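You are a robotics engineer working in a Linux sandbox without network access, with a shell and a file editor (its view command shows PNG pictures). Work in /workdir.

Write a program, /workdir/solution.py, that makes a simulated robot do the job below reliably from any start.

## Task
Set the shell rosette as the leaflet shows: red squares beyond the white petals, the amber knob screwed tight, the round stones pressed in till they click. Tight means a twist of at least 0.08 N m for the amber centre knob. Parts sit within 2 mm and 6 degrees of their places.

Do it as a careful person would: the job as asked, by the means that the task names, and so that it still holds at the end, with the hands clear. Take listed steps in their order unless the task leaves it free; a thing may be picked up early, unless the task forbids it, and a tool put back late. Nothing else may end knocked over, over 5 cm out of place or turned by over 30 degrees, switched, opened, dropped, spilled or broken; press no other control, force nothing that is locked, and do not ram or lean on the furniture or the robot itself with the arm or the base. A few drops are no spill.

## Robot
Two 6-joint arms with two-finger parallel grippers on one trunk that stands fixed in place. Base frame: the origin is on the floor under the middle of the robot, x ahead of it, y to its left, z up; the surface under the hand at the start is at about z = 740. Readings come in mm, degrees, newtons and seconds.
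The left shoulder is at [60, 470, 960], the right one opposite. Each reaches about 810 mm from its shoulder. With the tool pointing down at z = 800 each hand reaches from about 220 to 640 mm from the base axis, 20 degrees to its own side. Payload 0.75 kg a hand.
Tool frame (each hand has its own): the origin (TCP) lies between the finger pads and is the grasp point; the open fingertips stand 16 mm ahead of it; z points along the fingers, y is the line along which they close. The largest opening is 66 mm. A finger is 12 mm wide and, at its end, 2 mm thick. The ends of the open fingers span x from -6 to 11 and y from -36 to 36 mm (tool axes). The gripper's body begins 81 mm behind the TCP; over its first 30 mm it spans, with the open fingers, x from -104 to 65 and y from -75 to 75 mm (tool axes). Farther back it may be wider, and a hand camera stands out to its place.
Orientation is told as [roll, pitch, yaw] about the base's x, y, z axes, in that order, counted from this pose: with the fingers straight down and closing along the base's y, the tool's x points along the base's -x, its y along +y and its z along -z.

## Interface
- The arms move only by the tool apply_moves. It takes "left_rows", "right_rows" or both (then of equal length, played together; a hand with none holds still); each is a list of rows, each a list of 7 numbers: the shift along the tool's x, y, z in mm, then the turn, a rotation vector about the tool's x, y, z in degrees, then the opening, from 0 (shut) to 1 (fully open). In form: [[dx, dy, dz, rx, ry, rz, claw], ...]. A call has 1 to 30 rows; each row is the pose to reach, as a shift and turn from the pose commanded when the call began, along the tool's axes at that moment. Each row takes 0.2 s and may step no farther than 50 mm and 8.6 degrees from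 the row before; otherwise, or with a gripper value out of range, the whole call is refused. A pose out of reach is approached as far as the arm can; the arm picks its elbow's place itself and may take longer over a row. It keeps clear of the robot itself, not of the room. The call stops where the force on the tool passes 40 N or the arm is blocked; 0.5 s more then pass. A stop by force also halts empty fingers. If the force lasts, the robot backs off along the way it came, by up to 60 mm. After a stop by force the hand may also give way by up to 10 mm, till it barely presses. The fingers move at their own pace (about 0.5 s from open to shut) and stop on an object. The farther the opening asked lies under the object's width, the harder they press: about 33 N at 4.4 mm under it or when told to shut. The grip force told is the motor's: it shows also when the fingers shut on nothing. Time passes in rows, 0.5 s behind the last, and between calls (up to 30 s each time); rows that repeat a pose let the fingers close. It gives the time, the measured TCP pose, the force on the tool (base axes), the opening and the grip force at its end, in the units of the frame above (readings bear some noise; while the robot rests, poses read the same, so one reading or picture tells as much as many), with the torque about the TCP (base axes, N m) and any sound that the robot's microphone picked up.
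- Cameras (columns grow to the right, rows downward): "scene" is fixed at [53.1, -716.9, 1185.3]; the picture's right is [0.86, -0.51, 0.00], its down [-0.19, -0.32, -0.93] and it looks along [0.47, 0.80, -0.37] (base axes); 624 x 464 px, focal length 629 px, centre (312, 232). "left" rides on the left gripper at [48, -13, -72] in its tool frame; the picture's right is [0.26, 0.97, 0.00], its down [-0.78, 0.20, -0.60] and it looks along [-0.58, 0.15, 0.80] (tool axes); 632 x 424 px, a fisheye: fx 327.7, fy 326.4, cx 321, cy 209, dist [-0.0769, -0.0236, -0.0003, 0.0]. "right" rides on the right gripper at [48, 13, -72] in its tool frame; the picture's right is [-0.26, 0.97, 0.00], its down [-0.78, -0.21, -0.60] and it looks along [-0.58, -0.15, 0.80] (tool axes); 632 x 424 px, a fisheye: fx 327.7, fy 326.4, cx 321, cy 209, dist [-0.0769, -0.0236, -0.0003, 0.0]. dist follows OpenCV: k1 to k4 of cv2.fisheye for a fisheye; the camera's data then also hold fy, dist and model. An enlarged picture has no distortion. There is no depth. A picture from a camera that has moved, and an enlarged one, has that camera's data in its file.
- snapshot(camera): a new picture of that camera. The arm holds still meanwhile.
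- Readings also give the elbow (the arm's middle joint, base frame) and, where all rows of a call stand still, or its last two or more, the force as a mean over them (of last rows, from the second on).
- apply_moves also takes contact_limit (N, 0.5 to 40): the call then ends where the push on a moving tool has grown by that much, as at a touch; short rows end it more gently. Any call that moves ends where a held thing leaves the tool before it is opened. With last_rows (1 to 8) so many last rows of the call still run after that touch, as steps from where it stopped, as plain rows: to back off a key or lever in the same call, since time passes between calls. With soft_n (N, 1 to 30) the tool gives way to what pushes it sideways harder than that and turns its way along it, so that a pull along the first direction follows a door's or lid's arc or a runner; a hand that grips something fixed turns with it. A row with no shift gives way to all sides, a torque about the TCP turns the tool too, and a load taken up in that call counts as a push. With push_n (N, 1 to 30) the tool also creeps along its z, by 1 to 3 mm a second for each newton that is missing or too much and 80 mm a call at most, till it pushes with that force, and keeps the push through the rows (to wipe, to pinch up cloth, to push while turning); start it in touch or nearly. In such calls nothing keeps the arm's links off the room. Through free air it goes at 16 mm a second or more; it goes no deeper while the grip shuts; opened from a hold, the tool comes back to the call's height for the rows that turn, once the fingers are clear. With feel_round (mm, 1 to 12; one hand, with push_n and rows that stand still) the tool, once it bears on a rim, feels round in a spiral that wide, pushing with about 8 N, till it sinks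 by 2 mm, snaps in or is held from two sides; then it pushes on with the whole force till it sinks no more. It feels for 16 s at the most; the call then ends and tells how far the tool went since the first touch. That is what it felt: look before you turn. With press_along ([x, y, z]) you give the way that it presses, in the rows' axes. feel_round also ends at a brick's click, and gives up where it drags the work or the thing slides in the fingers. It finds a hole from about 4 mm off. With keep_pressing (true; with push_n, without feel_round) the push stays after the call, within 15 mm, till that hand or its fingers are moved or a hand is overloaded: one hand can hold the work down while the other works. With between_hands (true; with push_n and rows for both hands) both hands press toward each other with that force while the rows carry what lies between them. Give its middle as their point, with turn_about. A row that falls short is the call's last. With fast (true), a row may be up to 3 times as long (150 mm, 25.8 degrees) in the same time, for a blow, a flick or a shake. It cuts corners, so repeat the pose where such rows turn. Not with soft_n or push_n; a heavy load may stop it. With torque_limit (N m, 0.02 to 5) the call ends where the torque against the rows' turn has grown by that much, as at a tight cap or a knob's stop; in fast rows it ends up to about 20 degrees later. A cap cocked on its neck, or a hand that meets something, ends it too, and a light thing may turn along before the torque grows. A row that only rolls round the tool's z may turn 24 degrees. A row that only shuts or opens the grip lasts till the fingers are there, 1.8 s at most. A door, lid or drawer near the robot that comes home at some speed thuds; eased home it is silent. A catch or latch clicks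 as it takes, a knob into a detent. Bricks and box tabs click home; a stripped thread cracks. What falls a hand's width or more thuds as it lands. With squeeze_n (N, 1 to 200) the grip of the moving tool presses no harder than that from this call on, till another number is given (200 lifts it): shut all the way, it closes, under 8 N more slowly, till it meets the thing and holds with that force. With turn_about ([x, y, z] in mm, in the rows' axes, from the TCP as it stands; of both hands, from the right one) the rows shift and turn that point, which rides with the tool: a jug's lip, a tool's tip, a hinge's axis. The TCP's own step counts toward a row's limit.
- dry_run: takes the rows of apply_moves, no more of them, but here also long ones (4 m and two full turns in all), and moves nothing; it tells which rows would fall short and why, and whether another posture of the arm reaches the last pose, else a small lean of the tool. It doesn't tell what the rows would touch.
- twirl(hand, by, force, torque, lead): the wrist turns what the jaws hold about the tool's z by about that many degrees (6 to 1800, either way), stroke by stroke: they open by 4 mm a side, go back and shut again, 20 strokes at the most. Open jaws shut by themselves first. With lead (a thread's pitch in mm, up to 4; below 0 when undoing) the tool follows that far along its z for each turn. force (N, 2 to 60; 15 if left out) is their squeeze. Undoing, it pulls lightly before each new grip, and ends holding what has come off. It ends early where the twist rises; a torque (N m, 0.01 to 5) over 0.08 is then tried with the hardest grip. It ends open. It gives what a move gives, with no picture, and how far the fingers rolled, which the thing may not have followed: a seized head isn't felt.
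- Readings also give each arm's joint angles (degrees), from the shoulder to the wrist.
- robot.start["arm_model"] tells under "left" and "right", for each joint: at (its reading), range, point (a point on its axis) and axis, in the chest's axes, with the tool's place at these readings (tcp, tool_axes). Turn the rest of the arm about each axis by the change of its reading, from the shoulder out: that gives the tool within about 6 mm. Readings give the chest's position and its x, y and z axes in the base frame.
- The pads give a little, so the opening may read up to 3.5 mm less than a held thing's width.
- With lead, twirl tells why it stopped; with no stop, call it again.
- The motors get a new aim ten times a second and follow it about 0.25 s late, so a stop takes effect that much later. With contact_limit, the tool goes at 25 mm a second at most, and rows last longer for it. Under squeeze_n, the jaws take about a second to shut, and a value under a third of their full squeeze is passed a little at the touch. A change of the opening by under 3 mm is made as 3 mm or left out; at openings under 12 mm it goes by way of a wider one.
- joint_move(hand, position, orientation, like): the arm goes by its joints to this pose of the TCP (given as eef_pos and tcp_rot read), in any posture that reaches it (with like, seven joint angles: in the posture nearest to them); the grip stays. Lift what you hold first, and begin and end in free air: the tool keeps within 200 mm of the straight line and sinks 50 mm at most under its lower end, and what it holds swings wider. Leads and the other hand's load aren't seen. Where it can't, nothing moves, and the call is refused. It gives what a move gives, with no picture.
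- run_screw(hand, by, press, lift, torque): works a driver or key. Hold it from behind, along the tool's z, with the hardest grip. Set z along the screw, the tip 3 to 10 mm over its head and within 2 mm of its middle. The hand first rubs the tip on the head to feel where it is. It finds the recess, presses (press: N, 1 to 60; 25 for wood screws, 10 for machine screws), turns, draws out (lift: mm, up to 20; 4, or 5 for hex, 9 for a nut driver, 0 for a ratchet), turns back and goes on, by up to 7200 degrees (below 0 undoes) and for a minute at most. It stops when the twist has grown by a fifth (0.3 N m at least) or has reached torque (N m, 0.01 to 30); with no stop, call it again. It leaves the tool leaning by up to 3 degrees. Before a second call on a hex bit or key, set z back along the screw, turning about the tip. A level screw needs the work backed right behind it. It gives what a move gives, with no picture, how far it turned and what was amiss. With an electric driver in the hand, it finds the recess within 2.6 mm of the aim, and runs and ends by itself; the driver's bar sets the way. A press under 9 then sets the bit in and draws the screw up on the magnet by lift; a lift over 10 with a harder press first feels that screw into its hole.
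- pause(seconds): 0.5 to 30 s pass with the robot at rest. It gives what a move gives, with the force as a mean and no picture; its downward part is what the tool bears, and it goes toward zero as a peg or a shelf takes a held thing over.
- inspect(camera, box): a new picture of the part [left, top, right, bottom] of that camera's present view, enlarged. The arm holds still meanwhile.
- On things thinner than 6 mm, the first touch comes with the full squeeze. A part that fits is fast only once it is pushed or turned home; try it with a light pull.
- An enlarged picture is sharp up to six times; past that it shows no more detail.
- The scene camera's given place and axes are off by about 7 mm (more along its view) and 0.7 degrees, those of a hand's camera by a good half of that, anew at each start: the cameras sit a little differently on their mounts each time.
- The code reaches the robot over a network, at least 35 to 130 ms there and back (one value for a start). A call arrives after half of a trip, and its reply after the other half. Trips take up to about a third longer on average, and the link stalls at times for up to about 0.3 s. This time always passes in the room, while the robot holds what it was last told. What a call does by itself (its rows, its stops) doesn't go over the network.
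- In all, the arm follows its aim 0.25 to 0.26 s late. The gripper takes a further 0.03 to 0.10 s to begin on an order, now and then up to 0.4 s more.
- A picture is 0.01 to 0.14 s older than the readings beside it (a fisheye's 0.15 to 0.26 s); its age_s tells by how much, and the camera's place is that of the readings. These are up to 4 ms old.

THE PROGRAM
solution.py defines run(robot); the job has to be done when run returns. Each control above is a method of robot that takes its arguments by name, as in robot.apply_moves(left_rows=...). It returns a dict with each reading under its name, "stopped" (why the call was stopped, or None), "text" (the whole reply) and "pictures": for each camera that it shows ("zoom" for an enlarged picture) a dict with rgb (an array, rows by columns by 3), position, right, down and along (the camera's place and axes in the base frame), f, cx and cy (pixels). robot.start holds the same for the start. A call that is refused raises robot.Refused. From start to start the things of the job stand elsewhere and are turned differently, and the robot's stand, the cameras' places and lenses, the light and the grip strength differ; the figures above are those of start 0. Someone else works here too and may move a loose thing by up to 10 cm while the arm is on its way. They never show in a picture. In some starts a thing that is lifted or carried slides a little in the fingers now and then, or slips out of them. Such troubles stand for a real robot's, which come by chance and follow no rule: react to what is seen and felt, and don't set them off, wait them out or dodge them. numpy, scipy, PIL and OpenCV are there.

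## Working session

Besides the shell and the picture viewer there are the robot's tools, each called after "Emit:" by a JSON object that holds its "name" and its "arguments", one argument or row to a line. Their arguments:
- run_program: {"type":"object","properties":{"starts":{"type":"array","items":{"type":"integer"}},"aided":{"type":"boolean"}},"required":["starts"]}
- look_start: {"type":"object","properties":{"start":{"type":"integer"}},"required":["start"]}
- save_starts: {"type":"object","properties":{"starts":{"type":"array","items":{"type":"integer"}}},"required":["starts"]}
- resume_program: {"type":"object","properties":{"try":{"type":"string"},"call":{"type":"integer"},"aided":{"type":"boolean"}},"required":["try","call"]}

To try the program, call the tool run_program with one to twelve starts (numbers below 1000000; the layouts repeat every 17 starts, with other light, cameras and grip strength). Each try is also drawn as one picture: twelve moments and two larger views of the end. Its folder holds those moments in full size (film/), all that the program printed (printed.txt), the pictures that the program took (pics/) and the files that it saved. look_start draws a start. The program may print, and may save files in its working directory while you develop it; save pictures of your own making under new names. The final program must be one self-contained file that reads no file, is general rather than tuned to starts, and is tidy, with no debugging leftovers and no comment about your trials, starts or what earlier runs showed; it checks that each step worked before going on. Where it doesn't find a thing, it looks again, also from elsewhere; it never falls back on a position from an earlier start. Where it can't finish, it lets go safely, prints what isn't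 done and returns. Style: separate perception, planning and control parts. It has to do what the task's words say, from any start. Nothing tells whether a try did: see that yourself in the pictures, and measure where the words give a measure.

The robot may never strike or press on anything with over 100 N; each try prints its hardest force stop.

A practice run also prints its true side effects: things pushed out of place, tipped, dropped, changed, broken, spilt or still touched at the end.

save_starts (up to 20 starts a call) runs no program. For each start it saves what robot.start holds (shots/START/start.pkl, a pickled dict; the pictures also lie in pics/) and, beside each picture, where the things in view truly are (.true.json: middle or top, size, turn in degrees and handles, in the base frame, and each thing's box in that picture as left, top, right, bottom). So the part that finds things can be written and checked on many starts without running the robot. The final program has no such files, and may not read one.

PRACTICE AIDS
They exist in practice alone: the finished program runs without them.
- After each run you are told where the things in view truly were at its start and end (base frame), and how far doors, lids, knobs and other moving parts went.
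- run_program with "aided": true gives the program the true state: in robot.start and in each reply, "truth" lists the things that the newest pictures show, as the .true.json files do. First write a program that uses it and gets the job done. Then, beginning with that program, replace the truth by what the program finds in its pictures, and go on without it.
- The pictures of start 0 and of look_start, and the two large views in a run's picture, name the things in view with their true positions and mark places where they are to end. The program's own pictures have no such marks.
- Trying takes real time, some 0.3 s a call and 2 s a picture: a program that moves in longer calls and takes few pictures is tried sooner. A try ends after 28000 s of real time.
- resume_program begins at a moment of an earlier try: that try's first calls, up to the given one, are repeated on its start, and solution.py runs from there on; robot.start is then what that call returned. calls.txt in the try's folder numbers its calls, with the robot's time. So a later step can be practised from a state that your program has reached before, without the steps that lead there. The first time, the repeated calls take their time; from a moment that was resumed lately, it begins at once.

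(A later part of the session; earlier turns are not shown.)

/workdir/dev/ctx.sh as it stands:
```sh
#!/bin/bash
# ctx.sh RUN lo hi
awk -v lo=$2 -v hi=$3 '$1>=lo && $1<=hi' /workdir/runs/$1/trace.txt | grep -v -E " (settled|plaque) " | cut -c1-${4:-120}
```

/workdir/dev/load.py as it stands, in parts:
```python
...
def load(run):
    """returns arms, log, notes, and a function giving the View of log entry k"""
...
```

Emit:
{"name": "run_program", "arguments": {
  "starts": [17,21,23,25,26,29,31,18,19,20,27,30],
  "aided": true
}}

```text
start 17: the program ran to its end; ended at 1725 s after 854 calls; force stops 0; side effects: none; picture: runs/029_start17/film.png
truly, at the start (base frame, mm): round plaque middle [480.0, 35.0, 764.0], turned -91.0 degrees; white shell petal middle [447.0, 304.0, 757.0], turned 28.0 degrees; red square stone middle [499.0, -203.0, 757.0], turned 156.0 degrees; pink shell petal middle [375.0, 183.0, 757.0], turned 178.0 degrees; blue square stone middle [390.0, -97.0, 757.0], turned -70.0 degrees; white shell petal middle [358.0, 278.0, 757.0], turned -176.0 degrees; red square stone middle [383.0, -266.0, 757.0], turned -121.0 degrees; pink shell petal middle [551.0, 190.0, 757.0], turned -59.0 degrees; blue square stone middle [553.0, -134.0, 757.0], turned -77.0 degrees; white shell petal middle [581.0, 249.0, 757.0], turned 47.0 degrees; red square stone middle [516.0, -313.0, 747.0], turned -7.0 degrees; pink shell petal middle [435.0, 211.0, 757.0], turned -24.0 degrees; blue square stone middle [462.0, -116.0, 757.0], turned 70.0 degrees; teal round stone middle [324.0, 237.0, 757.0], turned -94.0 degrees; teal round stone middle [321.0, 150.0, 757.0], turned -91.0 degrees; teal round stone middle [289.0, 108.0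, 757.0], turned 10.0 degrees
truly, at the end (base frame, mm): round plaque middle [477.0, 31.0, 764.0], turned -89.0 degrees; white shell petal middle [519.0, 32.0, 777.0], turned 1.0 degrees; red square stone middle [437.0, -41.0, 777.0], turned 106.0 degrees; pink shell petal middle [499.0, -6.0, 777.0], turned -59.0 degrees; blue square stone middle [516.0, 103.0, 777.0], turned 106.0 degrees; white shell petal middle [456.0, -6.0, 777.0], turned -119.0 degrees; red square stone middle [434.0, 101.0, 777.0], turned -14.0 degrees; pink shell petal middle [497.0, 68.0, 777.0], turned 62.0 degrees; blue square stone middle [519.0, -39.0, 777.0], turned -14.0 degrees; white shell petal middle [454.0, 67.0, 777.0], turned 122.0 degrees; red square stone middle [558.0, 33.0, 777.0], turned 46.0 degrees; pink shell petal middle [434.0, 30.0, 777.0], turned -178.0 degrees; blue square stone middle [395.0, 29.0, 777.0], turned 136.0 degrees; teal round stone middle [542.0, 70.0, 778.0], turned -175.0 degrees; teal round stone middle [475.0, 107.0, 777.0], turned -84.0 degrees; teal round stone middle [479.0, -45.0, 777.0], turned -10.0 degrees
The rosette is set.
real 976

start 21: the program ran to its end; ended at 1755 s after 898 calls; force stops 0; side effects: none; picture: runs/029_start21/film.png
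truly, at the start (base frame, mm): round plaque middle [483.0, 20.0, 764.0], turned -17.0 degrees; white shell petal middle [468.0, 342.0, 757.0], turned 103.0 degrees; red square stone middle [421.0, -242.0, 757.0], turned -74.0 degrees; pink shell petal middle [403.0, 218.0, 757.0], turned -12.0 degrees; blue square stone middle [368.0, -164.0, 757.0], turned 39.0 degrees; white shell petal middle [406.0, 293.0, 757.0], turned 8.0 degrees; red square stone middle [348.0, -202.0, 757.0], turned 118.0 degrees; pink shell petal middle [575.0, 248.0, 757.0], turned 94.0 degrees; blue square stone middle [489.0, -159.0, 757.0], turned 177.0 degrees; white shell petal middle [555.0, 317.0, 757.0], turned -132.0 degrees; red square stone middle [559.0, -258.0, 757.0], turned -31.0 degrees; pink shell petal middle [471.0, 196.0, 757.0], turned 176.0 degrees; blue square stone middle [427.0, -153.0, 757.0], turned 55.0 degrees; teal round stone middle [330.0, 245.0, 757.0], turned -6.0 degrees; teal round stone middle [304.0, 170.0, 757.0], turned -119.0 degrees; teal round stone middle [315.0, 113.0, 757.0], turned -51.0 degrees
truly, at the end (base frame, mm): round plaque middle [518.0, -21.0, 764.0], turned -17.0 degrees; white shell petal middle [505.0, -61.0, 777.0], turned -108.0 degrees; red square stone middle [462.0, 39.0, 777.0], turned -2.0 degrees; pink shell petal middle [530.0, 20.0, 777.0], turned 74.0 degrees; blue square stone middle [573.0, -80.0, 777.0], turned 88.0 degrees; white shell petal middle [488.0, 11.0, 777.0], turned 133.0 degrees; red square stone middle [493.0, -99.0, 777.0], turned 118.0 degrees; pink shell petal middle [547.0, -52.0, 777.0], turned -47.0 degrees; blue square stone middle [438.0, -38.0, 777.0], turned -122.0 degrees; white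 shell petal middle [560.0, -11.0, 777.0], turned 13.0 degrees; red square stone middle [597.0, -2.0, 777.0], turned -32.0 degrees; pink shell petal middle [476.0, -30.0, 777.0], turned -167.0 degrees; blue square stone middle [542.0, 58.0, 777.0], turned -62.0 degrees; teal round stone middle [574.0, 31.0, 777.0], turned -3.0 degrees; teal round stone middle [501.0, 53.0, 777.0], turned -104.0 degrees; teal round stone middle [445.0, 2.0, 777.0], turned -56.0 degrees
Setback: the plaque isn't where it was seen.
Setback: the teal round stone doesn't lie as it was seen.
Setback: the plaque isn't where it was seen.
The rosette is set.
real 1012

start 23: the program ran to its end; ended at 1817 s after 947 calls; force stops 0; side effects: none; picture: runs/029_start23/film.png
truly, at the start (base frame, mm): round plaque middle [480.0, 127.0, 764.0], turned -90.0 degrees; white shell petal middle [465.0, 382.0, 757.0], turned 5.0 degrees; red square stone middle [494.0, -122.0, 757.0], turned -157.0 degrees; pink shell petal middle [390.0, 307.0, 757.0], turned -10.0 degrees; blue square stone middle [390.0, -53.0, 757.0], turned -105.0 degrees; white shell petal middle [386.0, 413.0, 757.0], turned 152.0 degrees; red square stone middle [439.0, -197.0, 747.0], turned -4.0 degrees; pink shell petal middle [576.0, 311.0, 757.0], turned -104.0 degrees; blue square stone middle [513.0, -75.0, 757.0], turned -36.0 degrees; white shell petal middle [586.0, 364.0, 757.0], turned -3.0 degrees; red square stone middle [521.0, -169.0, 757.0], turned -44.0 degrees; pink shell petal middle [465.0, 307.0, 757.0], turned 175.0 degrees; blue square stone middle [467.0, -74.0, 757.0], turned 53.0 degrees; teal round stone middle [336.0, 296.0, 757.0], turned 73.0 degrees; teal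 round stone middle [282.0, 256.0, 757.0], turned -113.0 degrees; teal round stone middle [263.0, 166.0, 750.0], turned -90.0 degrees
truly, at the end (base frame, mm): round plaque middle [480.0, 125.0, 764.0], turned -90.0 degrees; white shell petal middle [459.0, 88.0, 777.0], turned -120.0 degrees; red square stone middle [439.0, 54.0, 777.0], turned -165.0 degrees; pink shell petal middle [501.0, 162.0, 777.0], turned 60.0 degrees; blue square stone middle [521.0, 53.0, 777.0], turned -105.0 degrees; white shell petal middle [458.0, 162.0, 777.0], turned 119.0 degrees; red square stone middle [438.0, 195.0, 777.0], turned -15.0 degrees; pink shell petal middle [501.0, 88.0, 777.0], turned -60.0 degrees; blue square stone middle [398.0, 124.0, 777.0], turned 45.0 degrees; white shell petal middle [523.0, 124.0, 777.0], turned 0.0 degrees; red square stone middle [562.0, 124.0, 777.0], turned -45.0 degrees; pink shell petal middle [437.0, 125.0, 777.0], turned 180.0 degrees; blue square stone middle [520.0, 195.0, 777.0], turned -75.0 degrees; teal round stone middle [414.0, 163.0, 777.0], turned 59.0 degrees; teal round stone middle [414.0, 87.0, 777.0], turned -117.0 degrees; teal round stone middle [480.0, 49.0, 777.0], turned -69.0 degrees
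Setback: the fingers don't get down round their aim.
The rosette is set.
real 1035

start 25: the program ran to its end; ended at 1896 s after 938 calls; force stops 0; side effects: none; picture: runs/029_start25/film.png
truly, at the start (base frame, mm): round plaque middle [526.0, 67.0, 764.0], turned -85.0 degrees; white shell petal middle [482.0, 367.0, 757.0], turned -73.0 degrees; red square stone middle [567.0, -198.0, 757.0], turned 70.0 degrees; pink shell petal middle [420.0, 238.0, 757.0], turned -5.0 degrees; blue square stone middle [419.0, -157.0, 757.0], turned 109.0 degrees; white shell petal middle [363.0, 296.0, 757.0], turned -172.0 degrees; red square stone middle [478.0, -170.0, 757.0], turned 7.0 degrees; pink shell petal middle [641.0, 249.0, 751.0], turned 97.0 degrees; blue square stone middle [610.0, -86.0, 757.0], turned 149.0 degrees; white shell petal middle [543.0, 409.0, 747.0], turned 0.0 degrees; red square stone middle [610.0, -201.0, 757.0], turned 133.0 degrees; pink shell petal middle [491.0, 267.0, 757.0], turned 6.0 degrees; blue square stone middle [523.0, -114.0, 757.0], turned -86.0 degrees; teal round stone middle [331.0, 240.0, 757.0], turned 78.0 degrees; teal round stone middle [322.0, 192.0, 757.0], turned -2.0 degrees; teal round stone middle [362.0, 108.0, 757.0], turned -85.0 degrees
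truly, at the end (base frame, mm): round plaque middle [527.0, 64.0, 764.0], turned -87.0 degrees; white shell petal middle [508.0, 26.0, 777.0], turned -117.0 degrees; red square stone middle [482.0, 133.0, 777.0], turned 78.0 degrees; pink shell petal middle [484.0, 62.0, 777.0], turned -177.0 degrees; blue square stone middle [445.0, 60.0, 777.0], turned 48.0 degrees; white shell petal middle [503.0, 100.0, 777.0], turned 124.0 degrees; red square stone middle [489.0, -9.0, 777.0], turned 18.0 degrees; pink shell petal middle [550.0, 28.0, 777.0], turned -57.0 degrees; blue square stone middle [564.0, 137.0, 777.0], turned 108.0 degrees; white shell petal middle [569.0, 66.0, 777.0], turned 3.0 degrees; red square stone middle [608.0, 68.0, 777.0], turned 138.0 degrees; pink shell petal middle [546.0, 102.0, 777.0], turned 63.0 degrees; blue square stone middle [571.0, -5.0, 777.0], turned -12.0 degrees; teal round stone middle [531.0, -12.0, 777.0], turned 137.0 degrees; teal round stone middle [463.0, 23.0, 777.0], turned -15.0 degrees; teal round stone middle [459.0, 99.0, 777.0], turned -120.0 degrees
The rosette is set.
real 1058

start 26: the program ran to its end; ended at 1809 s after 916 calls; force stops 0; side effects: none; picture: runs/029_start26/film.png
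truly, at the start (base frame, mm): round plaque middle [487.0, 22.0, 764.0], turned -89.0 degrees; white shell petal middle [414.0, 357.0, 747.0], turned 15.0 degrees; red square stone middle [507.0, -184.0, 757.0], turned 124.0 degrees; pink shell petal middle [395.0, 200.0, 757.0], turned -9.0 degrees; blue square stone middle [365.0, -114.0, 757.0], turned 50.0 degrees; white shell petal middle [357.0, 260.0, 757.0], turned 31.0 degrees; red square stone middle [387.0, -167.0, 757.0], turned 172.0 degrees; pink shell petal middle [545.0, 202.0, 757.0], turned -1.0 degrees; blue square stone middle [567.0, -124.0, 757.0], turned 35.0 degrees; white shell petal middle [578.0, 269.0, 757.0], turned 124.0 degrees; red square stone middle [571.0, -260.0, 757.0], turned 164.0 degrees; pink shell petal middle [468.0, 183.0, 757.0], turned 142.0 degrees; blue square stone middle [504.0, -137.0, 757.0], turned 127.0 degrees; teal round stone middle [287.0, 172.0, 757.0], turned 143.0 degrees; teal round stone middle [320.0, 98.0, 757.0], turned 83.0 degrees; teal round stone middle [277.0, 35.0, 752.0], turned 31.0 degrees
truly, at the end (base frame, mm): round plaque middle [488.0, 21.0, 764.0], turned -94.0 degrees; white shell petal middle [530.0, 19.0, 777.0], turned -4.0 degrees; red square stone middle [451.0, 94.0, 777.0], turned 161.0 degrees; pink shell petal middle [511.0, 57.0, 777.0], turned 57.0 degrees; blue square stone middle [533.0, 90.0, 777.0], turned 101.0 degrees; white shell petal middle [468.0, 60.0, 777.0], turned 117.0 degrees; red square stone middle [442.0, -47.0, 777.0], turned 101.0 degrees; pink shell petal middle [507.0, -17.0, 777.0], turned -63.0 degrees; blue square stone middle [524.0, -52.0, 777.0], turned 71.0 degrees; white shell petal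 middle [464.0, -14.0, 777.0], turned -123.0 degrees; pink shell petal middle [445.0, 24.0, 777.0], turned 176.0 degrees; blue square stone middle [406.0, 26.0, 777.0], turned 131.0 degrees; teal round stone middle [493.0, 97.0, 777.0], turned 148.0 degrees; teal round stone middle [420.0, -13.0, 777.0], turned 52.0 degrees; teal round stone middle [556.0, 55.0, 777.0], turned -129.0 degrees; teal round stone middle [425.0, 63.0, 777.0], turned -157.0 degrees
The rosette is set.
real 1026

start 29: the program ran to its end; ended at 1864 s after 964 calls; force stops 0; side effects: none; picture: runs/029_start29/film.png
truly, at the start (base frame, mm): round plaque middle [580.0, -23.0, 764.0], turned -90.0 degrees; white shell petal middle [510.0, 286.0, 757.0], turned -62.0 degrees; red square stone middle [529.0, -249.0, 757.0], turned 49.0 degrees; pink shell petal middle [475.0, 159.0, 757.0], turned -135.0 degrees; blue square stone middle [490.0, -203.0, 757.0], turned -105.0 degrees; white shell petal middle [476.0, 225.0, 757.0], turned -20.0 degrees; red square stone middle [490.0, -268.0, 757.0], turned -98.0 degrees; pink shell petal middle [624.0, 170.0, 757.0], turned 82.0 degrees; blue square stone middle [660.0, -191.0, 757.0], turned 52.0 degrees; white shell petal middle [632.0, 284.0, 757.0], turned 64.0 degrees; red square stone middle [678.0, -275.0, 757.0], turned 155.0 degrees; pink shell petal middle [556.0, 209.0, 757.0], turned -49.0 degrees; blue square stone middle [587.0, -218.0, 757.0], turned -79.0 degrees; teal round stone middle [367.0, 189.0, 747.0], turned 174.0 degrees; teal round stone middle [390.0, 106.0, 757.0], turned 0.0 degrees; teal round stone middle [412.0, 52.0, 757.0], turned -64.0 degrees
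truly, at the end (base frame, mm): round plaque middle [578.0, -19.0, 764.0], turned -81.0 degrees; red square stone middle [548.0, -96.0, 777.0], turned 24.0 degrees; pink shell petal middle [605.0, -53.0, 777.0], turned -51.0 degrees; blue square stone middle [629.0, -83.0, 777.0], turned 174.0 degrees; white shell petal middle [562.0, -59.0, 777.0], turned -111.0 degrees; red square stone middle [525.0, 44.0, 777.0], turned -6.0 degrees; pink shell petal middle [535.0, -26.0, 777.0], turned -171.0 degrees; white shell petal middle [620.0, -13.0, 777.0], turned 10.0 degrees; red square stone middle [658.0, -7.0, 777.0], turned -126.0 degrees; pink shell petal middle [592.0, 21.0, 777.0], turned 70.0 degrees; teal round stone middle [507.0, 7.0, 777.0], turned 131.0 degrees; teal round stone middle [636.0, 29.0, 777.0], turned 19.0 degrees; teal round stone middle [566.0, 56.0, 777.0], turned -50.0 degrees; teal round stone middle [649.0, -46.0, 777.0], turned -65.0 degrees; teal round stone middle [519.0, -68.0, 777.0], turned -159.0 degrees; teal round stone middle [590.0, -94.0, 777.0], turned 178.0 degrees
The rosette is set.
real 1047

start 31: the program ran to its end; ended at 1806 s after 930 calls; force stops 0; side effects: none; picture: runs/029_start31/film.png
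truly, at the start (base frame, mm): round plaque middle [530.0, 77.0, 764.0], turned -90.0 degrees; white shell petal middle [516.0, 356.0, 757.0], turned 76.0 degrees; red square stone middle [510.0, -168.0, 757.0], turned -84.0 degrees; pink shell petal middle [440.0, 257.0, 757.0], turned -10.0 degrees; blue square stone middle [403.0, -81.0, 757.0], turned 116.0 degrees; white shell petal middle [440.0, 332.0, 757.0], turned 10.0 degrees; red square stone middle [460.0, -198.0, 757.0], turned 117.0 degrees; pink shell petal middle [659.0, 247.0, 754.0], turned -38.0 degrees; blue square stone middle [623.0, -93.0, 757.0], turned -134.0 degrees; white shell petal middle [603.0, 309.0, 757.0], turned -39.0 degrees; red square stone middle [629.0, -255.0, 749.0], turned 37.0 degrees; pink shell petal middle [515.0, 257.0, 757.0], turned 175.0 degrees; blue square stone middle [561.0, -146.0, 757.0], turned 174.0 degrees; teal round stone middle [352.0, 272.0, 757.0], turned 26.0 degrees; teal round stone middle [351.0, 206.0, 757.0], turned 15.0 degrees; teal round stone middle [346.0, 148.0, 757.0], turned 24.0 degrees
truly, at the end (base frame, mm): round plaque middle [533.0, 79.0, 764.0], turned -95.0 degrees; white shell petal middle [514.0, 117.0, 777.0], turned 116.0 degrees; red square stone middle [486.0, 12.0, 777.0], turned -80.0 degrees; pink shell petal middle [557.0, 114.0, 777.0], turned 56.0 degrees; blue square stone middle [579.0, 146.0, 777.0], turned 10.0 degrees; white shell petal middle [508.0, 44.0, 777.0], turned -125.0 degrees; red square stone middle [497.0, 153.0, 777.0], turned 160.0 degrees; pink shell petal middle [551.0, 40.0, 777.0], turned -64.0 degrees; blue square stone middle [567.0, 5.0, 777.0], turned 160.0 degrees; white shell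 petal middle [575.0, 75.0, 777.0], turned -5.0 degrees; red square stone middle [614.0, 72.0, 777.0], turned -140.0 degrees; pink shell petal middle [490.0, 82.0, 777.0], turned 175.0 degrees; blue square stone middle [451.0, 85.0, 777.0], turned -140.0 degrees; teal round stone middle [526.0, 3.0, 777.0], turned -63.0 degrees; teal round stone middle [464.0, 47.0, 777.0], turned 17.0 degrees; teal round stone middle [539.0, 155.0, 777.0], turned 35.0 degrees
The rosette is set.
real 1060

start 18: the program ran to its end; ended at 1900 s after 984 calls; force stops 5, the hardest at 40 N; side effects: none; picture: runs/029_start18/film.png
truly, at the start (base frame, mm): round plaque middle [530.0, -23.0, 764.0], turned -90.0 degrees; white shell petal middle [515.0, 232.0, 757.0], turned 5.0 degrees; red square stone middle [505.0, -245.0, 757.0], turned 140.0 degrees; pink shell petal middle [455.0, 139.0, 757.0], turned -115.0 degrees; blue square stone middle [468.0, -226.0, 757.0], turned 101.0 degrees; white shell petal middle [440.0, 232.0, 757.0], turned 10.0 degrees; red square stone middle [435.0, -360.0, 747.0], turned 162.0 degrees; pink shell petal middle [621.0, 124.0, 757.0], turned -30.0 degrees; blue square stone middle [584.0, -181.0, 757.0], turned 90.0 degrees; white shell petal middle [594.0, 205.0, 757.0], turned -29.0 degrees; red square stone middle [614.0, -296.0, 757.0], turned 45.0 degrees; pink shell petal middle [515.0, 157.0, 757.0], turned 175.0 degrees; blue square stone middle [510.0, -203.0, 757.0], turned -91.0 degrees; teal round stone middle [393.0, 104.0, 757.0], turned 167.0 degrees; teal round stone middle [300.0, 66.0, 747.0], turned -107.0 degrees; teal round stone middle [314.0, 23.0, 750.0], turned 87.0 degrees
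truly, at the end (base frame, mm): round plaque middle [531.0, -27.0, 764.0], turned -90.0 degrees; white shell petal middle [574.0, -27.0, 777.0], turned 0.0 degrees; red square stone middle [489.0, -98.0, 777.0], turned 105.0 degrees; pink shell petal middle [552.0, 10.0, 777.0], turned 59.0 degrees; blue square stone middle [571.0, -99.0, 777.0], turned 165.0 degrees; white shell petal middle [509.0, -64.0, 777.0], turned -120.0 degrees; red square stone middle [490.0, 44.0, 777.0], turned 165.0 degrees; pink shell petal middle [552.0, -65.0, 777.0], turned -60.0 degrees; blue square stone middle [449.0, -27.0, 777.0], turned 135.0 degrees; white shell petal middle [509.0, 10.0, 777.0], turned 120.0 degrees; red square stone middle [613.0, -28.0, 777.0], turned 45.0 degrees; pink shell petal middle [488.0, -27.0, 777.0], turned -179.0 degrees; blue square stone middle [572.0, 43.0, 777.0], turned -75.0 degrees; teal round stone middle [531.0, 49.0, 777.0], turned -178.0 degrees; teal round stone middle [597.0, -66.0, 777.0], turned 158.0 degrees; teal round stone middle [597.0, 10.0, 777.0], turned -88.0 degrees
Setback: the pink petal slipped from the fingers.
The rosette is set.
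real 1100

start 19: the program ran to its end; ended at 1822 s after 934 calls; force stops 0; side effects: none; picture: runs/029_start19/film.png
truly, at the start (base frame, mm): round plaque middle [556.0, -1.0, 764.0], turned -96.0 degrees; white shell petal middle [514.0, 261.0, 757.0], turned 43.0 degrees; red square stone middle [530.0, -224.0, 757.0], turned -68.0 degrees; pink shell petal middle [443.0, 192.0, 757.0], turned 26.0 degrees; blue square stone middle [459.0, -204.0, 757.0], turned -87.0 degrees; white shell petal middle [410.0, 271.0, 757.0], turned 69.0 degrees; red square stone middle [406.0, -276.0, 757.0], turned 113.0 degrees; pink shell petal middle [610.0, 243.0, 757.0], turned 163.0 degrees; blue square stone middle [568.0, -179.0, 757.0], turned -44.0 degrees; white shell petal middle [609.0, 326.0, 757.0], turned 86.0 degrees; red square stone middle [587.0, -275.0, 757.0], turned 87.0 degrees; pink shell petal middle [515.0, 207.0, 757.0], turned 175.0 degrees; blue square stone middle [505.0, -183.0, 757.0], turned 34.0 degrees; teal round stone middle [386.0, 184.0, 757.0], turned -163.0 degrees; teal round stone middle [312.0, 152.0, 750.0], turned 97.0 degrees; teal round stone middle [387.0, 135.0, 757.0], turned 63.0 degrees
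truly, at the end (base frame, mm): round plaque middle [559.0, -2.0, 764.0], turned -95.0 degrees; white shell petal middle [541.0, 37.0, 777.0], turned 115.0 degrees; red square stone middle [512.0, -69.0, 777.0], turned -80.0 degrees; pink shell petal middle [583.0, 33.0, 777.0], turned 56.0 degrees; blue square stone middle [594.0, -76.0, 777.0], turned -20.0 degrees; white shell petal middle [535.0, -37.0, 777.0], turned -125.0 degrees; red square stone middle [524.0, 72.0, 777.0], turned 160.0 degrees; pink shell petal middle [577.0, -41.0, 777.0], turned -65.0 degrees; blue square stone middle [606.0, 65.0, 777.0], turned -80.0 degrees; white shell petal middle [602.0, -6.0, 777.0], turned -5.0 degrees; red square stone middle [641.0, -9.0, 777.0], turned 130.0 degrees; pink shell petal middle [516.0, 2.0, 777.0], turned 174.0 degrees; blue square stone middle [478.0, 5.0, 777.0], turned 40.0 degrees; teal round stone middle [565.0, 74.0, 777.0], turned -163.0 degrees; teal round stone middle [490.0, -34.0, 777.0], turned 120.0 degrees; teal round stone middle [622.0, -45.0, 777.0], turned -178.0 degrees
Setback: the amber knob doesn't lie as it was seen.
Setback: the amber knob isn't where it was seen.
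Setback: the pink petal doesn't sit in its setting.
The rosette is set.
real 1046

start 20: the program ran to its end; ended at 1721 s after 872 calls; force stops 0; side effects: none; picture: runs/029_start20/film.png
truly, at the start (base frame, mm): round plaque middle [556.0, 55.0, 764.0], turned 179.0 degrees; white shell petal middle [477.0, 358.0, 757.0], turned 13.0 degrees; red square stone middle [484.0, -204.0, 757.0], turned -130.0 degrees; pink shell petal middle [417.0, 272.0, 757.0], turned 171.0 degrees; blue square stone middle [404.0, -96.0, 757.0], turned 124.0 degrees; white shell petal middle [439.0, 312.0, 757.0], turned 9.0 degrees; red square stone middle [419.0, -246.0, 757.0], turned -125.0 degrees; pink shell petal middle [591.0, 277.0, 757.0], turned 96.0 degrees; blue square stone middle [600.0, -100.0, 757.0], turned -160.0 degrees; white shell petal middle [564.0, 370.0, 756.0], turned 112.0 degrees; red square stone middle [531.0, -245.0, 757.0], turned -14.0 degrees; pink shell petal middle [524.0, 262.0, 757.0], turned 168.0 degrees; blue square stone middle [451.0, -113.0, 757.0], turned 178.0 degrees; teal round stone middle [355.0, 168.0, 757.0], turned 179.0 degrees; teal round stone middle [332.0, 115.0, 757.0], turned 166.0 degrees; teal round stone middle [388.0, 95.0, 757.0], turned 133.0 degrees
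truly, at the end (base frame, mm): round plaque middle [559.0, 58.0, 764.0], turned 176.0 degrees; white shell petal middle [556.0, 15.0, 777.0], turned -94.0 degrees; red square stone middle [553.0, -24.0, 777.0], turned -139.0 degrees; pink shell petal middle [521.0, 39.0, 777.0], turned -154.0 degrees; blue square stone middle [486.0, 21.0, 777.0], turned 161.0 degrees; white shell petal middle [597.0, 77.0, 777.0], turned 26.0 degrees; red square stone middle [491.0, 103.0, 777.0], turned -79.0 degrees; pink shell petal middle [595.0, 34.0, 777.0], turned -34.0 degrees; blue square stone middle [627.0, 12.0, 777.0], turned -169.0 degrees; white shell petal middle [524.0, 81.0, 777.0], turned 147.0 degrees; red square stone middle [632.0, 94.0, 777.0], turned 71.0 degrees; pink shell petal middle [562.0, 100.0, 777.0], turned 87.0 degrees; blue square stone middle [564.0, 140.0, 777.0], turned 41.0 degrees; teal round stone middle [483.0, 63.0, 777.0], turned 179.0 degrees; teal round stone middle [526.0, 126.0, 777.0], turned -168.0 degrees; teal round stone middle [601.0, 121.0, 777.0], turned 84.0 degrees
Setback: the blue square isn't where it was seen.
The rosette is set.
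real 1021

start 27: the program ran to its end; ended at 1650 s after 858 calls; force stops 0; side effects: none; picture: runs/029_start27/film.png
truly, at the start (base frame, mm): round plaque middle [480.0, 77.0, 764.0], turned -90.0 degrees; white shell petal middle [455.0, 327.0, 757.0], turned -37.0 degrees; red square stone middle [476.0, -230.0, 757.0], turned -25.0 degrees; pink shell petal middle [394.0, 236.0, 757.0], turned -80.0 degrees; blue square stone middle [358.0, -97.0, 757.0], turned -94.0 degrees; white shell petal middle [389.0, 371.0, 757.0], turned 155.0 degrees; red square stone middle [414.0, -192.0, 757.0], turned -58.0 degrees; pink shell petal middle [558.0, 293.0, 757.0], turned -171.0 degrees; blue square stone middle [572.0, -62.0, 757.0], turned 45.0 degrees; white shell petal middle [531.0, 369.0, 757.0], turned -70.0 degrees; red square stone middle [583.0, -159.0, 757.0], turned 142.0 degrees; pink shell petal middle [465.0, 257.0, 757.0], turned 175.0 degrees; blue square stone middle [438.0, -61.0, 757.0], turned -65.0 degrees; teal round stone middle [326.0, 280.0, 757.0], turned 99.0 degrees; teal round stone middle [266.0, 192.0, 747.0], turned -17.0 degrees; teal round stone middle [286.0, 123.0, 757.0], turned 176.0 degrees
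truly, at the end (base frame, mm): round plaque middle [480.0, 77.0, 764.0], turned -97.0 degrees; white shell petal middle [455.0, 43.0, 777.0], turned -126.0 degrees; red square stone middle [447.0, 152.0, 777.0], turned -22.0 degrees; pink shell petal middle [506.0, 111.0, 777.0], turned 53.0 degrees; blue square stone middle [529.0, 142.0, 777.0], turned -82.0 degrees; white shell petal middle [523.0, 72.0, 777.0], turned -7.0 degrees; red square stone middle [432.0, 11.0, 777.0], turned -82.0 degrees; pink shell petal middle [497.0, 38.0, 777.0], turned -66.0 degrees; blue square stone middle [513.0, 1.0, 777.0], turned 68.0 degrees; white shell petal middle [463.0, 116.0, 777.0], turned 114.0 degrees; red square stone middle [562.0, 67.0, 777.0], turned 128.0 degrees; pink shell petal middle [438.0, 82.0, 777.0], turned 174.0 degrees; blue square stone middle [399.0, 86.0, 777.0], turned -51.0 degrees; teal round stone middle [411.0, 47.0, 777.0], turned 81.0 degrees; teal round stone middle [472.0, 1.0, 777.0], turned 144.0 degrees; teal round stone middle [489.0, 152.0, 777.0], turned -167.0 degrees
Setback: the arm was stopped on its way or lost its load.
The rosette is set.
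real 990

start 30: the program ran to its end; ended at 1687 s after 847 calls; force stops 0; side effects: none; picture: runs/029_start30/film.png
truly, at the start (base frame, mm): round plaque middle [480.0, 27.0, 764.0], turned -90.0 degrees; white shell petal middle [465.0, 282.0, 757.0], turned 5.0 degrees; red square stone middle [460.0, -218.0, 757.0], turned -84.0 degrees; pink shell petal middle [412.0, 182.0, 757.0], turned 114.0 degrees; blue square stone middle [407.0, -139.0, 757.0], turned 32.0 degrees; white shell petal middle [436.0, 352.0, 753.0], turned 88.0 degrees; red square stone middle [424.0, -234.0, 757.0], turned -108.0 degrees; pink shell petal middle [579.0, 186.0, 757.0], turned -149.0 degrees; blue square stone middle [581.0, -153.0, 757.0], turned -75.0 degrees; white shell petal middle [615.0, 318.0, 753.0], turned -23.0 degrees; red square stone middle [568.0, -224.0, 757.0], turned 176.0 degrees; pink shell petal middle [465.0, 207.0, 757.0], turned 175.0 degrees; blue square stone middle [531.0, -117.0, 757.0], turned -31.0 degrees; teal round stone middle [305.0, 206.0, 757.0], turned 0.0 degrees; teal round stone middle [290.0, 157.0, 757.0], turned 84.0 degrees; teal round stone middle [285.0, 97.0, 757.0], turned -55.0 degrees
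truly, at the end (base frame, mm): round plaque middle [482.0, 27.0, 764.0], turned -90.0 degrees; white shell petal middle [460.0, -10.0, 777.0], turned -120.0 degrees; red square stone middle [441.0, -44.0, 777.0], turned -75.0 degrees; pink shell petal middle [503.0, 64.0, 777.0], turned 60.0 degrees; blue square stone middle [522.0, -45.0, 777.0], turned -15.0 degrees; white shell petal middle [460.0, 63.0, 777.0], turned 120.0 degrees; red square stone middle [440.0, 97.0, 777.0], turned -105.0 degrees; pink shell petal middle [503.0, -11.0, 777.0], turned -60.0 degrees; blue square stone middle [522.0, 98.0, 777.0], turned -75.0 degrees; white shell petal middle [524.0, 27.0, 777.0], turned 0.0 degrees; red square stone middle [563.0, 27.0, 777.0], turned -135.0 degrees; pink shell petal middle [439.0, 27.0, 777.0], turned -180.0 degrees; blue square stone middle [400.0, 26.0, 777.0], turned -45.0 degrees; teal round stone middle [416.0, -12.0, 777.0], turned -13.0 degrees; teal round stone middle [481.0, 103.0, 777.0], turned 90.0 degrees; teal round stone middle [416.0, 64.0, 777.0], turned -32.0 degrees
The rosette is set.
real 995
```

```bash
cd /workdir; cp -r src tmp/src_029; grep -E "held press|!!|teal|touch|  *press " runs/029_start17/trace.txt | grep -v -E "stock|measure" | awk '$1>420 && $1<700' | cut -c1-110 | head -50; echo; grep -B2 "force on the tool" runs/029_start18/trace.txt | cut -c1-110; python3 - <<'EOF'
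import pickle
log=pickle.load(open('/workdir/runs/029_start17/log.pkl','rb'))[0]
for n in sorted(log)[::-1]:
    T=log[n][2].get('truth')
    if T:
        x=[t for t in T if 'teal' in t['name']]
        if x: print(n,x); break
EOF
```

```text
 423 touch [-0.7 -0.3 0.7] 4.60 TRUE z 777 tilt 0
 424 press 5 [-0.7 -0.0 0.3] 10.30 TRUE z 777 tilt 0
 426 ==== teal [318.0 -80.2 757.7] 0 6
 446 held press 8 [0.1 -0.2 0.5] 14.80
 447 held press 13 [0.0 -0.4 0.3] 16.00
 450 ==== press right 5.00
 452 seat teal [0.3 0.0 0.9 -0.3 0.1 0.1] 0.67 
 457 touch [-0.1 -0.2 1.2] 4.20 
 458 !! snap 
 458 press 10 [-0.3 -0.6 -0.2] 14.70 
 460 ==== teal [280.2 -0.3 757.7] 0 5
 479 held press 8 [-0.2 -0.0 0.6] 14.50
 480 held press 13 [-0.2 0.0 0.5] 16.90
 483 ==== press left 0.00
 485 seat teal [0.2 -0.1 1.2 0.2 0.0 -0.0] 0.76 
 489 touch [0.0 -0.5 1.3] 6.00 
 490 !! snap 
 490 press 10 [-0.1 0.3 -0.1] 13.20 
 492 ==== teal [319.6 148.1 757.7] 0 4
 507 held press 8 [-0.1 0.2 1.0] 14.50
 508 held press 13 [-0.1 -0.1 0.1] 16.60
 510 !! snap 
 511 ==== teal [322.6 234.4 757.7] 0 3
 527 held press 8 [-1.0 0.8 1.0] 10.50
 528 !! snap 
 528 held press 13 [-0.8 0.6 0.4] 16.40
 529 !! pop 
 530 !! snap 
 531 ==== teal [286.7 105.7 757.7] 0 2
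 550 held press 8 [0.1 -0.2 1.1] 11.80
 551 held press 13 [-0.0 -0.4 1.0] 14.40
 554 ==== press right 7.50
 556 seat teal [0.2 0.2 1.0 -0.0 0.3 0.2] 0.77 TRUE z 779 tilt 0
 560 touch [0.2 -0.2 1.3] 2.80 TRUE z 779 tilt 1
 561 !! snap 
 561 press 10 [-0.3 -0.8 -0.0] 14.50 TRUE z 777 tilt 3
 563 ==== teal [250.7 -58.4 757.7] 0 1
 580 ==== teal [327.1 -52.3 761.6] 1 1
 591 ==== teal [344.8 -62.4 760.8] 2 1
 609 held press 8 [-1.2 0.6 1.9] 7.50
 610 held press 13 [-1.2 0.7 1.8] 13.70
 613 ==== press left 17.50
 615 seat teal [0.3 -0.2 1.2 0.4 0.1 -0.2] 0.76 
 619 touch [0.8 -0.3 1.7] 5.00 
 620 !! snap 
 620 press 10 [-2.5 2.6 0.0] 12.50 
 678 ==== press right 0.00
 684 touch [-0.7 0.6 -0.5] 5.20 TRUE z 777 tilt 0
 685 press 5 [-0.5 0.5 -0.7] 14.10 TRUE z 777 tilt 0

  40 calibrated left 10 10 [0.0 0.0 0.1 -0.5 -2.2 1.4 3.9 -1.2 -6.5 0.1 -0.2 0.0 0.0 0.0 0.9]
  71 !! None stopped in row 4 (right hand): the force on the tool passed its limit at 40 N (the reading
  72 sync False [-0.2 -6.3 1.7 0.1 -2.2 -1.2]
  74 !! None stopped in row 20 (right hand): the force on the tool passed its limit at 40 N (the readin
  75 !! None stopped in row 6 (right hand): the force on the tool passed its limit at 40 N (the reading
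  75 sync False [-0.0 -1.7 -0.5 0.1 0.0 -0.1]
  77 !! None stopped in row 9 (right hand): the force on the tool passed its limit at 40 N (the reading
  79 sync False [-0.1 -2.2 2.0 0.0 -0.9 -0.8]
  81 !! None stopped in row 16 (right hand): the force on the tool passed its limit at 40 N (the readin
854 [{'name': 'teal round stone', 'centre': [542.0, 70.0, 778.0], 'size': [21.0, 21.0, 15.0], 'yaw': -175.0, 'tilt': 0, 'foot_top_z': [770.0, 785.0]}, {'name': 'teal round stone', 'centre': [475.0, 107.0, 777.0], 'size': [21.0, 21.0, 15.0], 'yaw': -84.0, 'tilt': 0, 'foot_top_z': [770.0, 785.0]}, {'name': 'teal round stone', 'centre': [479.0, -45.0, 777.0], 'size': [21.0, 21.0, 15.0], 'yaw': -10.0, 'tilt': 0, 'foot_top_z': [770.0, 785.0]}]
```

```bash
cd /workdir; for d in runs/029*; do echo -n "$d: "; awk '/==== teal/{printf " |"} /held press/{printf " h%s(%s)",$4,$7} /!! snap/{printf " S"} /!! pop/{printf " POP"} /==== press/{if(t)printf " P"} /==== (teal)/{t=1} /==== (red|blue|pink|white)/{t=0} / press (10|16|21)/{printf " p%s",$3}' $d/trace.txt | tr -d ']'; echo; done
```

```text
runs/029_start17:  | h8(0.5) h13(0.3) P S p10 | h8(0.6) h13(0.5) P S p10 | h8(1.0) h13(0.1) S | h8(1.0) S h13(0.4) POP S | h8(1.1) h13(1.0) P S p10 | | | h8(1.9) h13(1.8) P S p10
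runs/029_start18:  | | | | S h8(0.5) | h8(1.2) h13(0.9) P p10 S p16 | h8(2.1) h13(2.1) P S p10 | h8(2.0) h13(0.9) P p10 S p16 | | h8(3.7) h13(3.8) P S p10 | h8(2.4) h13(2.3) P S p10
runs/029_start19:  | | | S h8(1.1) | h8(1.9) h13(0.4) P S p10 | | S h8(1.2) | h8(1.4) h13(-0.7) P S p10 | h8(1.2) h13(0.0) P S p10 | h8(0.7) h13(0.5) P S p10
runs/029_start20:  | h8(3.2) h13(3.0) P S p10 | h8(0.2) h13(0.2) S | h8(2.4) h13(2.2) P p10 S p16 | h8(2.0) h13(1.9) P p10 S p16 | | h8(0.8) h13(0.7) P S p10 | | h8(1.5) S h13(0.6)
runs/029_start21:  | h8(1.0) h13(0.7) P S p10 | | h8(1.8) h13(0.5) P p10 S p16 | h8(1.3) S h13(0.3) | h8(1.9) S h13(0.9) | h8(2.5) h13(0.2) P S p10 | | h8(1.9) h13(0.4) P S p10
runs/029_start23:  | h8(2.5) h13(1.8) P p10 S p16 | h8(1.5) S h13(0.3) | | h8(2.2) h13(1.1) S | | h8(0.6) S h13(-0.2) | | | | | h8(2.4) h13(2.3) P p10 p16 p21 p10 p16 S p21 | | h8(2.7) h13(2.5) P p10 p16 p21 p10 p16 S p21
runs/029_start25:  | S h8(-0.3) | h8(1.3) h13(1.2) P S p10 | h8(1.7) h13(-0.4) P S p10 | S h8(0.4) | h8(0.5) h13(-0.2) P S p10 | h8(1.1) h13(0.9) P S p10
runs/029_start26:  | h8(1.7) h13(1.6) P S p10 | h8(1.2) h13(1.2) P S p10 | h8(1.3) S h13(0.6) | S h8(0.8) | h8(1.0) h13(0.7) P S p10 | h8(2.1) h13(1.2) P S p10
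runs/029_start27:  | h8(0.4) h13(0.3) S | h8(1.3) h13(1.3) P p10 S p16 | S h8(0.7) | h8(1.0) h13(1.0) P S p10 | h8(1.8) h13(1.7) P S p10 | h8(1.5) h13(1.4) P S p10
runs/029_start29:  | | | | | h8(1.9) h13(1.4) P S p10 | h8(2.1) S h13(0.9) | h8(1.9) h13(1.1) S | h8(0.7) h13(0.8) P S p10 | h8(2.0) h13(0.8) P p10 p16 S p21 | h8(0.6) h13(-0.9) P p10 p16 p21 S p10
runs/029_start30:  | | h8(0.4) h13(-0.2) S | h8(0.5) S h13(-1.1) | h8(1.8) h13(0.9) P p10 S p16 | h8(1.8) h13(1.7) P S p10 | h8(1.7) h13(1.8) P S p10 | h8(0.1) h13(-1.0) P S p10
runs/029_start31:  | h8(1.7) S h13(0.4) | h8(0.9) h13(0.8) P p10 S p16 | h8(0.5) h13(-1.2) P p10 p16 S p21 | h8(0.5) S h13(-1.4) | h8(1.1) h13(-0.2) P p10 p16 p21 S p10 | h8(0.4) h13(0.1) P S p10
```

```bash
cd /workdir; python3 - <<'EOF'
import pickle,numpy as np
log=pickle.load(open('/workdir/runs/029_start18/log.pkl','rb'))[0]
for n in range(60,92):
    name,kw,r=log[n]
    if 'right_eef_pos' in r: print(n,name,len(kw.get('right_rows',[])),r['right_eef_pos'],r['right_tcp_rot'],r['right_ft_force'],r['right_moment'],r['right_joint angles'],'L',r['left_eef_pos'])
    else: print(n,name)
    if r.get('stopped'): print('   ',r['stopped'])
EOF
dev/ctx.sh 029_start18 38 110 | grep -v stock
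```

```text
60 apply_moves 18 [517.0, -102.4, 880.4] [21.8, -14.7, 45.4] [16.9, 10.3, -2.2] [-0.04, -0.13, -0.06] [30.6, 47.0, 0.0, 54.7, 26.2, 71.8, -24.6] L [282.9, 482.1, 930.9]
61 inspect
62 apply_moves 23 [508.2, -90.1, 878.2] [-28.6, 9.9, 154.4] [12.6, 9.5, -3.2] [-0.1, 0.28, 0.0] [38.9, 33.6, 0.0, 81.2, 6.8, 35.5, -122.5] L [283.0, 482.1, 931.1]
63 apply_moves 8 [495.5, -83.9, 885.6] [-20.2, 31.7, -172.9] [10.3, 8.9, -1.9] [-0.1, 0.22, -0.07] [41.4, 29.5, 0.0, 89.7, 0.9, 23.7, -152.2] L [283.0, 482.1, 931.2]
64 inspect
65 apply_moves 17 [460.8, -69.1, 880.0] [-27.1, -11.5, 84.8] [-5.9, -8.6, -0.3] [0.26, -0.04, 0.1] [50.6, 32.6, 0.0, 82.3, -24.1, 42.9, -16.8] L [283.0, 482.1, 931.3]
66 inspect
67 apply_moves 27 [520.5, -59.1, 848.0] [16.1, 3.1, -28.8] [-15.8, -12.6, 0.2] [0.07, -0.22, -0.02] [38.9, 52.5, 0.0, 48.2, 9.7, 65.7, 65.2] L [282.8, 482.1, 931.5]
68 apply_moves 9 [536.9, -55.0, 849.9] [1.9, 27.1, -74.8] [-12.6, -7.1, 2.1] [-0.1, -0.01, 0.03] [33.4, 61.8, 0.0, 32.3, 25.8, 76.3, 104.5] L [282.8, 482.1, 931.6]
69 inspect
70 apply_moves 26 [549.5, -67.8, 916.7] [20.6, -14.6, 38.9] [-1.5, 0.0, 3.6] [-0.07, 0.13, 0.04] [32.6, 66.6, 0.0, 9.2, 22.0, 91.8, -5.9] L [282.8, 482.1, 931.7]
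71 apply_moves 28 [543.8, -73.9, 905.6] [18.7, -14.8, 48.6] [4.9, 3.2, 5.4] [0.05, -0.15, -0.08] [32.4, 67.0, 0.0, 10.2, 22.1, 93.6, -15.5] L [282.8, 482.1, 931.7]
    stopped in row 4 (right hand): the force on the tool passed its limit at 40 N (the readings are from after the stop); the commanded pose is now the measured one
72 apply_moves 7 [533.4, -81.5, 903.3] [19.7, -10.8, 47.9] [7.7, 4.7, -1.1] [0.05, -0.1, -0.02] [32.4, 66.9, 0.0, 10.5, 22.0, 97.2, -13.6] L [282.8, 482.1, 931.7]
73 joint_move 0 [532.8, -82.1, 894.1] [19.9, -9.9, 47.7] [-3.6, -2.4, -5.1] [-0.06, 0.21, 0.08] [32.4, 68.5, 0.0, 9.0, 22.0, 97.8, -13.2] L [282.8, 482.2, 931.7]
74 apply_moves 28 [537.8, -91.6, 901.2] [-5.0, -20.2, 125.1] [12.2, 8.8, 11.7] [0.11, -0.17, -0.06] [31.8, 67.1, 0.0, 10.1, 20.5, 98.1, -88.7] L [282.7, 482.3, 931.6]
    stopped in row 20 (right hand): the force on the tool passed its limit at 40 N (the readings are from after the stop); the commanded pose is now the measured one
75 apply_moves 7 [527.9, -98.0, 901.6] [-1.2, -20.3, 123.9] [10.6, 7.4, 9.5] [0.07, -0.2, -0.06] [31.8, 66.9, 0.0, 10.3, 20.7, 101.5, -87.6] L [282.7, 482.3, 931.6]
    stopped in row 6 (right hand): the force on the tool passed its limit at 40 N (the readings are from after the stop); the commanded pose is now the measured one
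76 joint_move 0 [522.1, -102.6, 900.4] [1.3, -20.1, 123.0] [18.2, 11.7, 11.6] [0.08, -0.22, -0.04] [31.8, 67.3, 0.0, 9.8, 20.7, 103.8, -86.7] L [282.7, 482.3, 931.6]
77 apply_moves 16 [534.1, -98.8, 898.3] [-12.1, -15.7, 155.1] [3.3, 1.2, 1.1] [-0.19, 0.07, 0.05] [31.6, 67.7, 0.0, 9.4, 20.0, 100.5, -117.7] L [282.7, 482.3, 931.6]
    stopped in row 9 (right hand): the force on the tool passed its limit at 40 N (the readings are from after the stop); the commanded pose is now the measured one
78 apply_moves 7 [529.5, -101.7, 941.0] [-13.4, -15.1, 154.9] [0.7, 1.5, 3.0] [0.09, -0.24, -0.06] [31.6, 63.1, 0.0, 10.3, 20.3, 102.5, -116.4] L [282.7, 482.4, 931.6]
79 inspect
80 joint_move 0 [529.7, -101.8, 943.1] [-13.6, -14.9, 154.8] [-3.1, -0.9, -2.2] [-0.14, 0.19, 0.1] [31.6, 63.6, 0.0, 8.7, 20.2, 103.2, -116.1] L [282.7, 482.4, 931.6]
81 apply_moves 23 [514.2, -75.5, 893.3] [1.8, -7.7, 94.2] [7.6, 6.6, 5.2] [0.06, -0.2, -0.08] [38.5, 67.0, 0.0, 9.7, 7.4, 100.4, -54.3] L [282.7, 482.4, 931.6]
    stopped in row 16 (right hand): the force on the tool passed its limit at 40 N (the readings are from after the stop); the commanded pose is now the measured one
82 apply_moves 7 [508.4, -79.8, 908.1] [2.8, -7.4, 94.3] [8.4, 6.5, -2.8] [-0.09, 0.13, -0.01] [38.4, 62.3, 0.0, 16.4, 7.8, 99.5, -54.7] L [282.7, 482.5, 931.6]
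83 joint_move 0 [510.0, -78.4, 920.0] [1.5, -8.3, 94.5] [3.7, 2.4, 1.5] [-0.23, 0.11, 0.04] [38.4, 60.9, 0.0, 16.9, 7.8, 98.7, -54.8] L [282.7, 482.5, 931.6]
84 apply_moves 14 [504.6, -29.6, 854.6] [-3.3, -14.7, 25.0] [18.1, 19.3, -1.1] [-0.15, 0.24, 0.02] [47.5, 56.9, 0.0, 38.1, -9.0, 72.8, 24.6] L [282.7, 482.5, 931.6]
85 inspect
86 apply_moves 13 [476.7, -43.9, 895.1] [23.5, -3.4, -35.5] [12.0, 11.9, -0.6] [-0.24, 0.14, 0.05] [45.4, 37.0, 0.0, 69.6, 0.7, 49.7, 79.9] L [282.7, 482.5, 931.7]
87 inspect
88 apply_moves 5 [434.6, -156.9, 836.2] [-1.5, -2.0, -34.8] [9.7, 10.0, -3.1] [0.24, -0.14, -0.06] [40.8, 35.6, 0.0, 80.8, -2.5, 64.6, 76.7] L [282.7, 482.5, 931.7]
89 apply_moves 4 [434.4, -158.3, 836.4] [-1.7, -1.8, -34.7] [8.6, 7.3, -3.7] [0.02, -0.01, -0.01] [40.6, 35.5, 0.0, 80.9, -2.3, 64.8, 76.4] L [282.7, 482.5, 931.7]
90 inspect
91 apply_moves 4 [434.3, -158.5, 836.7] [-1.7, -1.8, -34.7] [7.7, 6.5, -4.1] [0.13, -0.05, -0.02] [40.6, 35.5, 0.0, 80.9, -2.3, 64.8, 76.4] L [282.7, 482.5, 931.7]
  40 calibrated left 10 10 [0.0 0.0 0.1 -0.5 -2.2 1.4 3.9 -1.2 -6.5 0.1 -0.2 0.0 0.0 0.0 0.9]
  71 !! None stopped in row 4 (right hand): the force on the tool passed its limit at 40 N (the reading
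  72 sync False [-0.2 -6.3 1.7 0.1 -2.2 -1.2]
  74 !! None stopped in row 20 (right hand): the force on the tool passed its limit at 40 N (the readin
  75 !! None stopped in row 6 (right hand): the force on the tool passed its limit at 40 N (the reading
  75 sync False [-0.0 -1.7 -0.5 0.1 0.0 -0.1]
  77 !! None stopped in row 9 (right hand): the force on the tool passed its limit at 40 N (the reading
  79 sync False [-0.1 -2.2 2.0 0.0 -0.9 -0.8]
  81 !! None stopped in row 16 (right hand): the force on the tool passed its limit at 40 N (the readin
  82 sync False [0.2 -1.9 -4.0 -0.0 2.3 0.7]
  94 calibrated right 10 10 [-0.7 0.2 -0.5 2.3 -0.8 3.2 -1.4 0.6 0.2 -0.2 -0.2 0.3 0.0 -1.4 1.0]
 100 station [-80.0 88.0 0.0]
 100 ==== teal [399.7 103.9 757.7] 0 0
 104 measure teal 1 0.91 0.47 [399.3 105.0 749.8] [0.0 -0.0 1.0] 0.00
 104 plan left False tilt 0.00 0.00
 106 pick refit [-0.3 0.5 0.1 -0.0 0.0 -0.1] 0.95
 109 shut 19.20 20.90 [0.2 -0.9 1.0]
```

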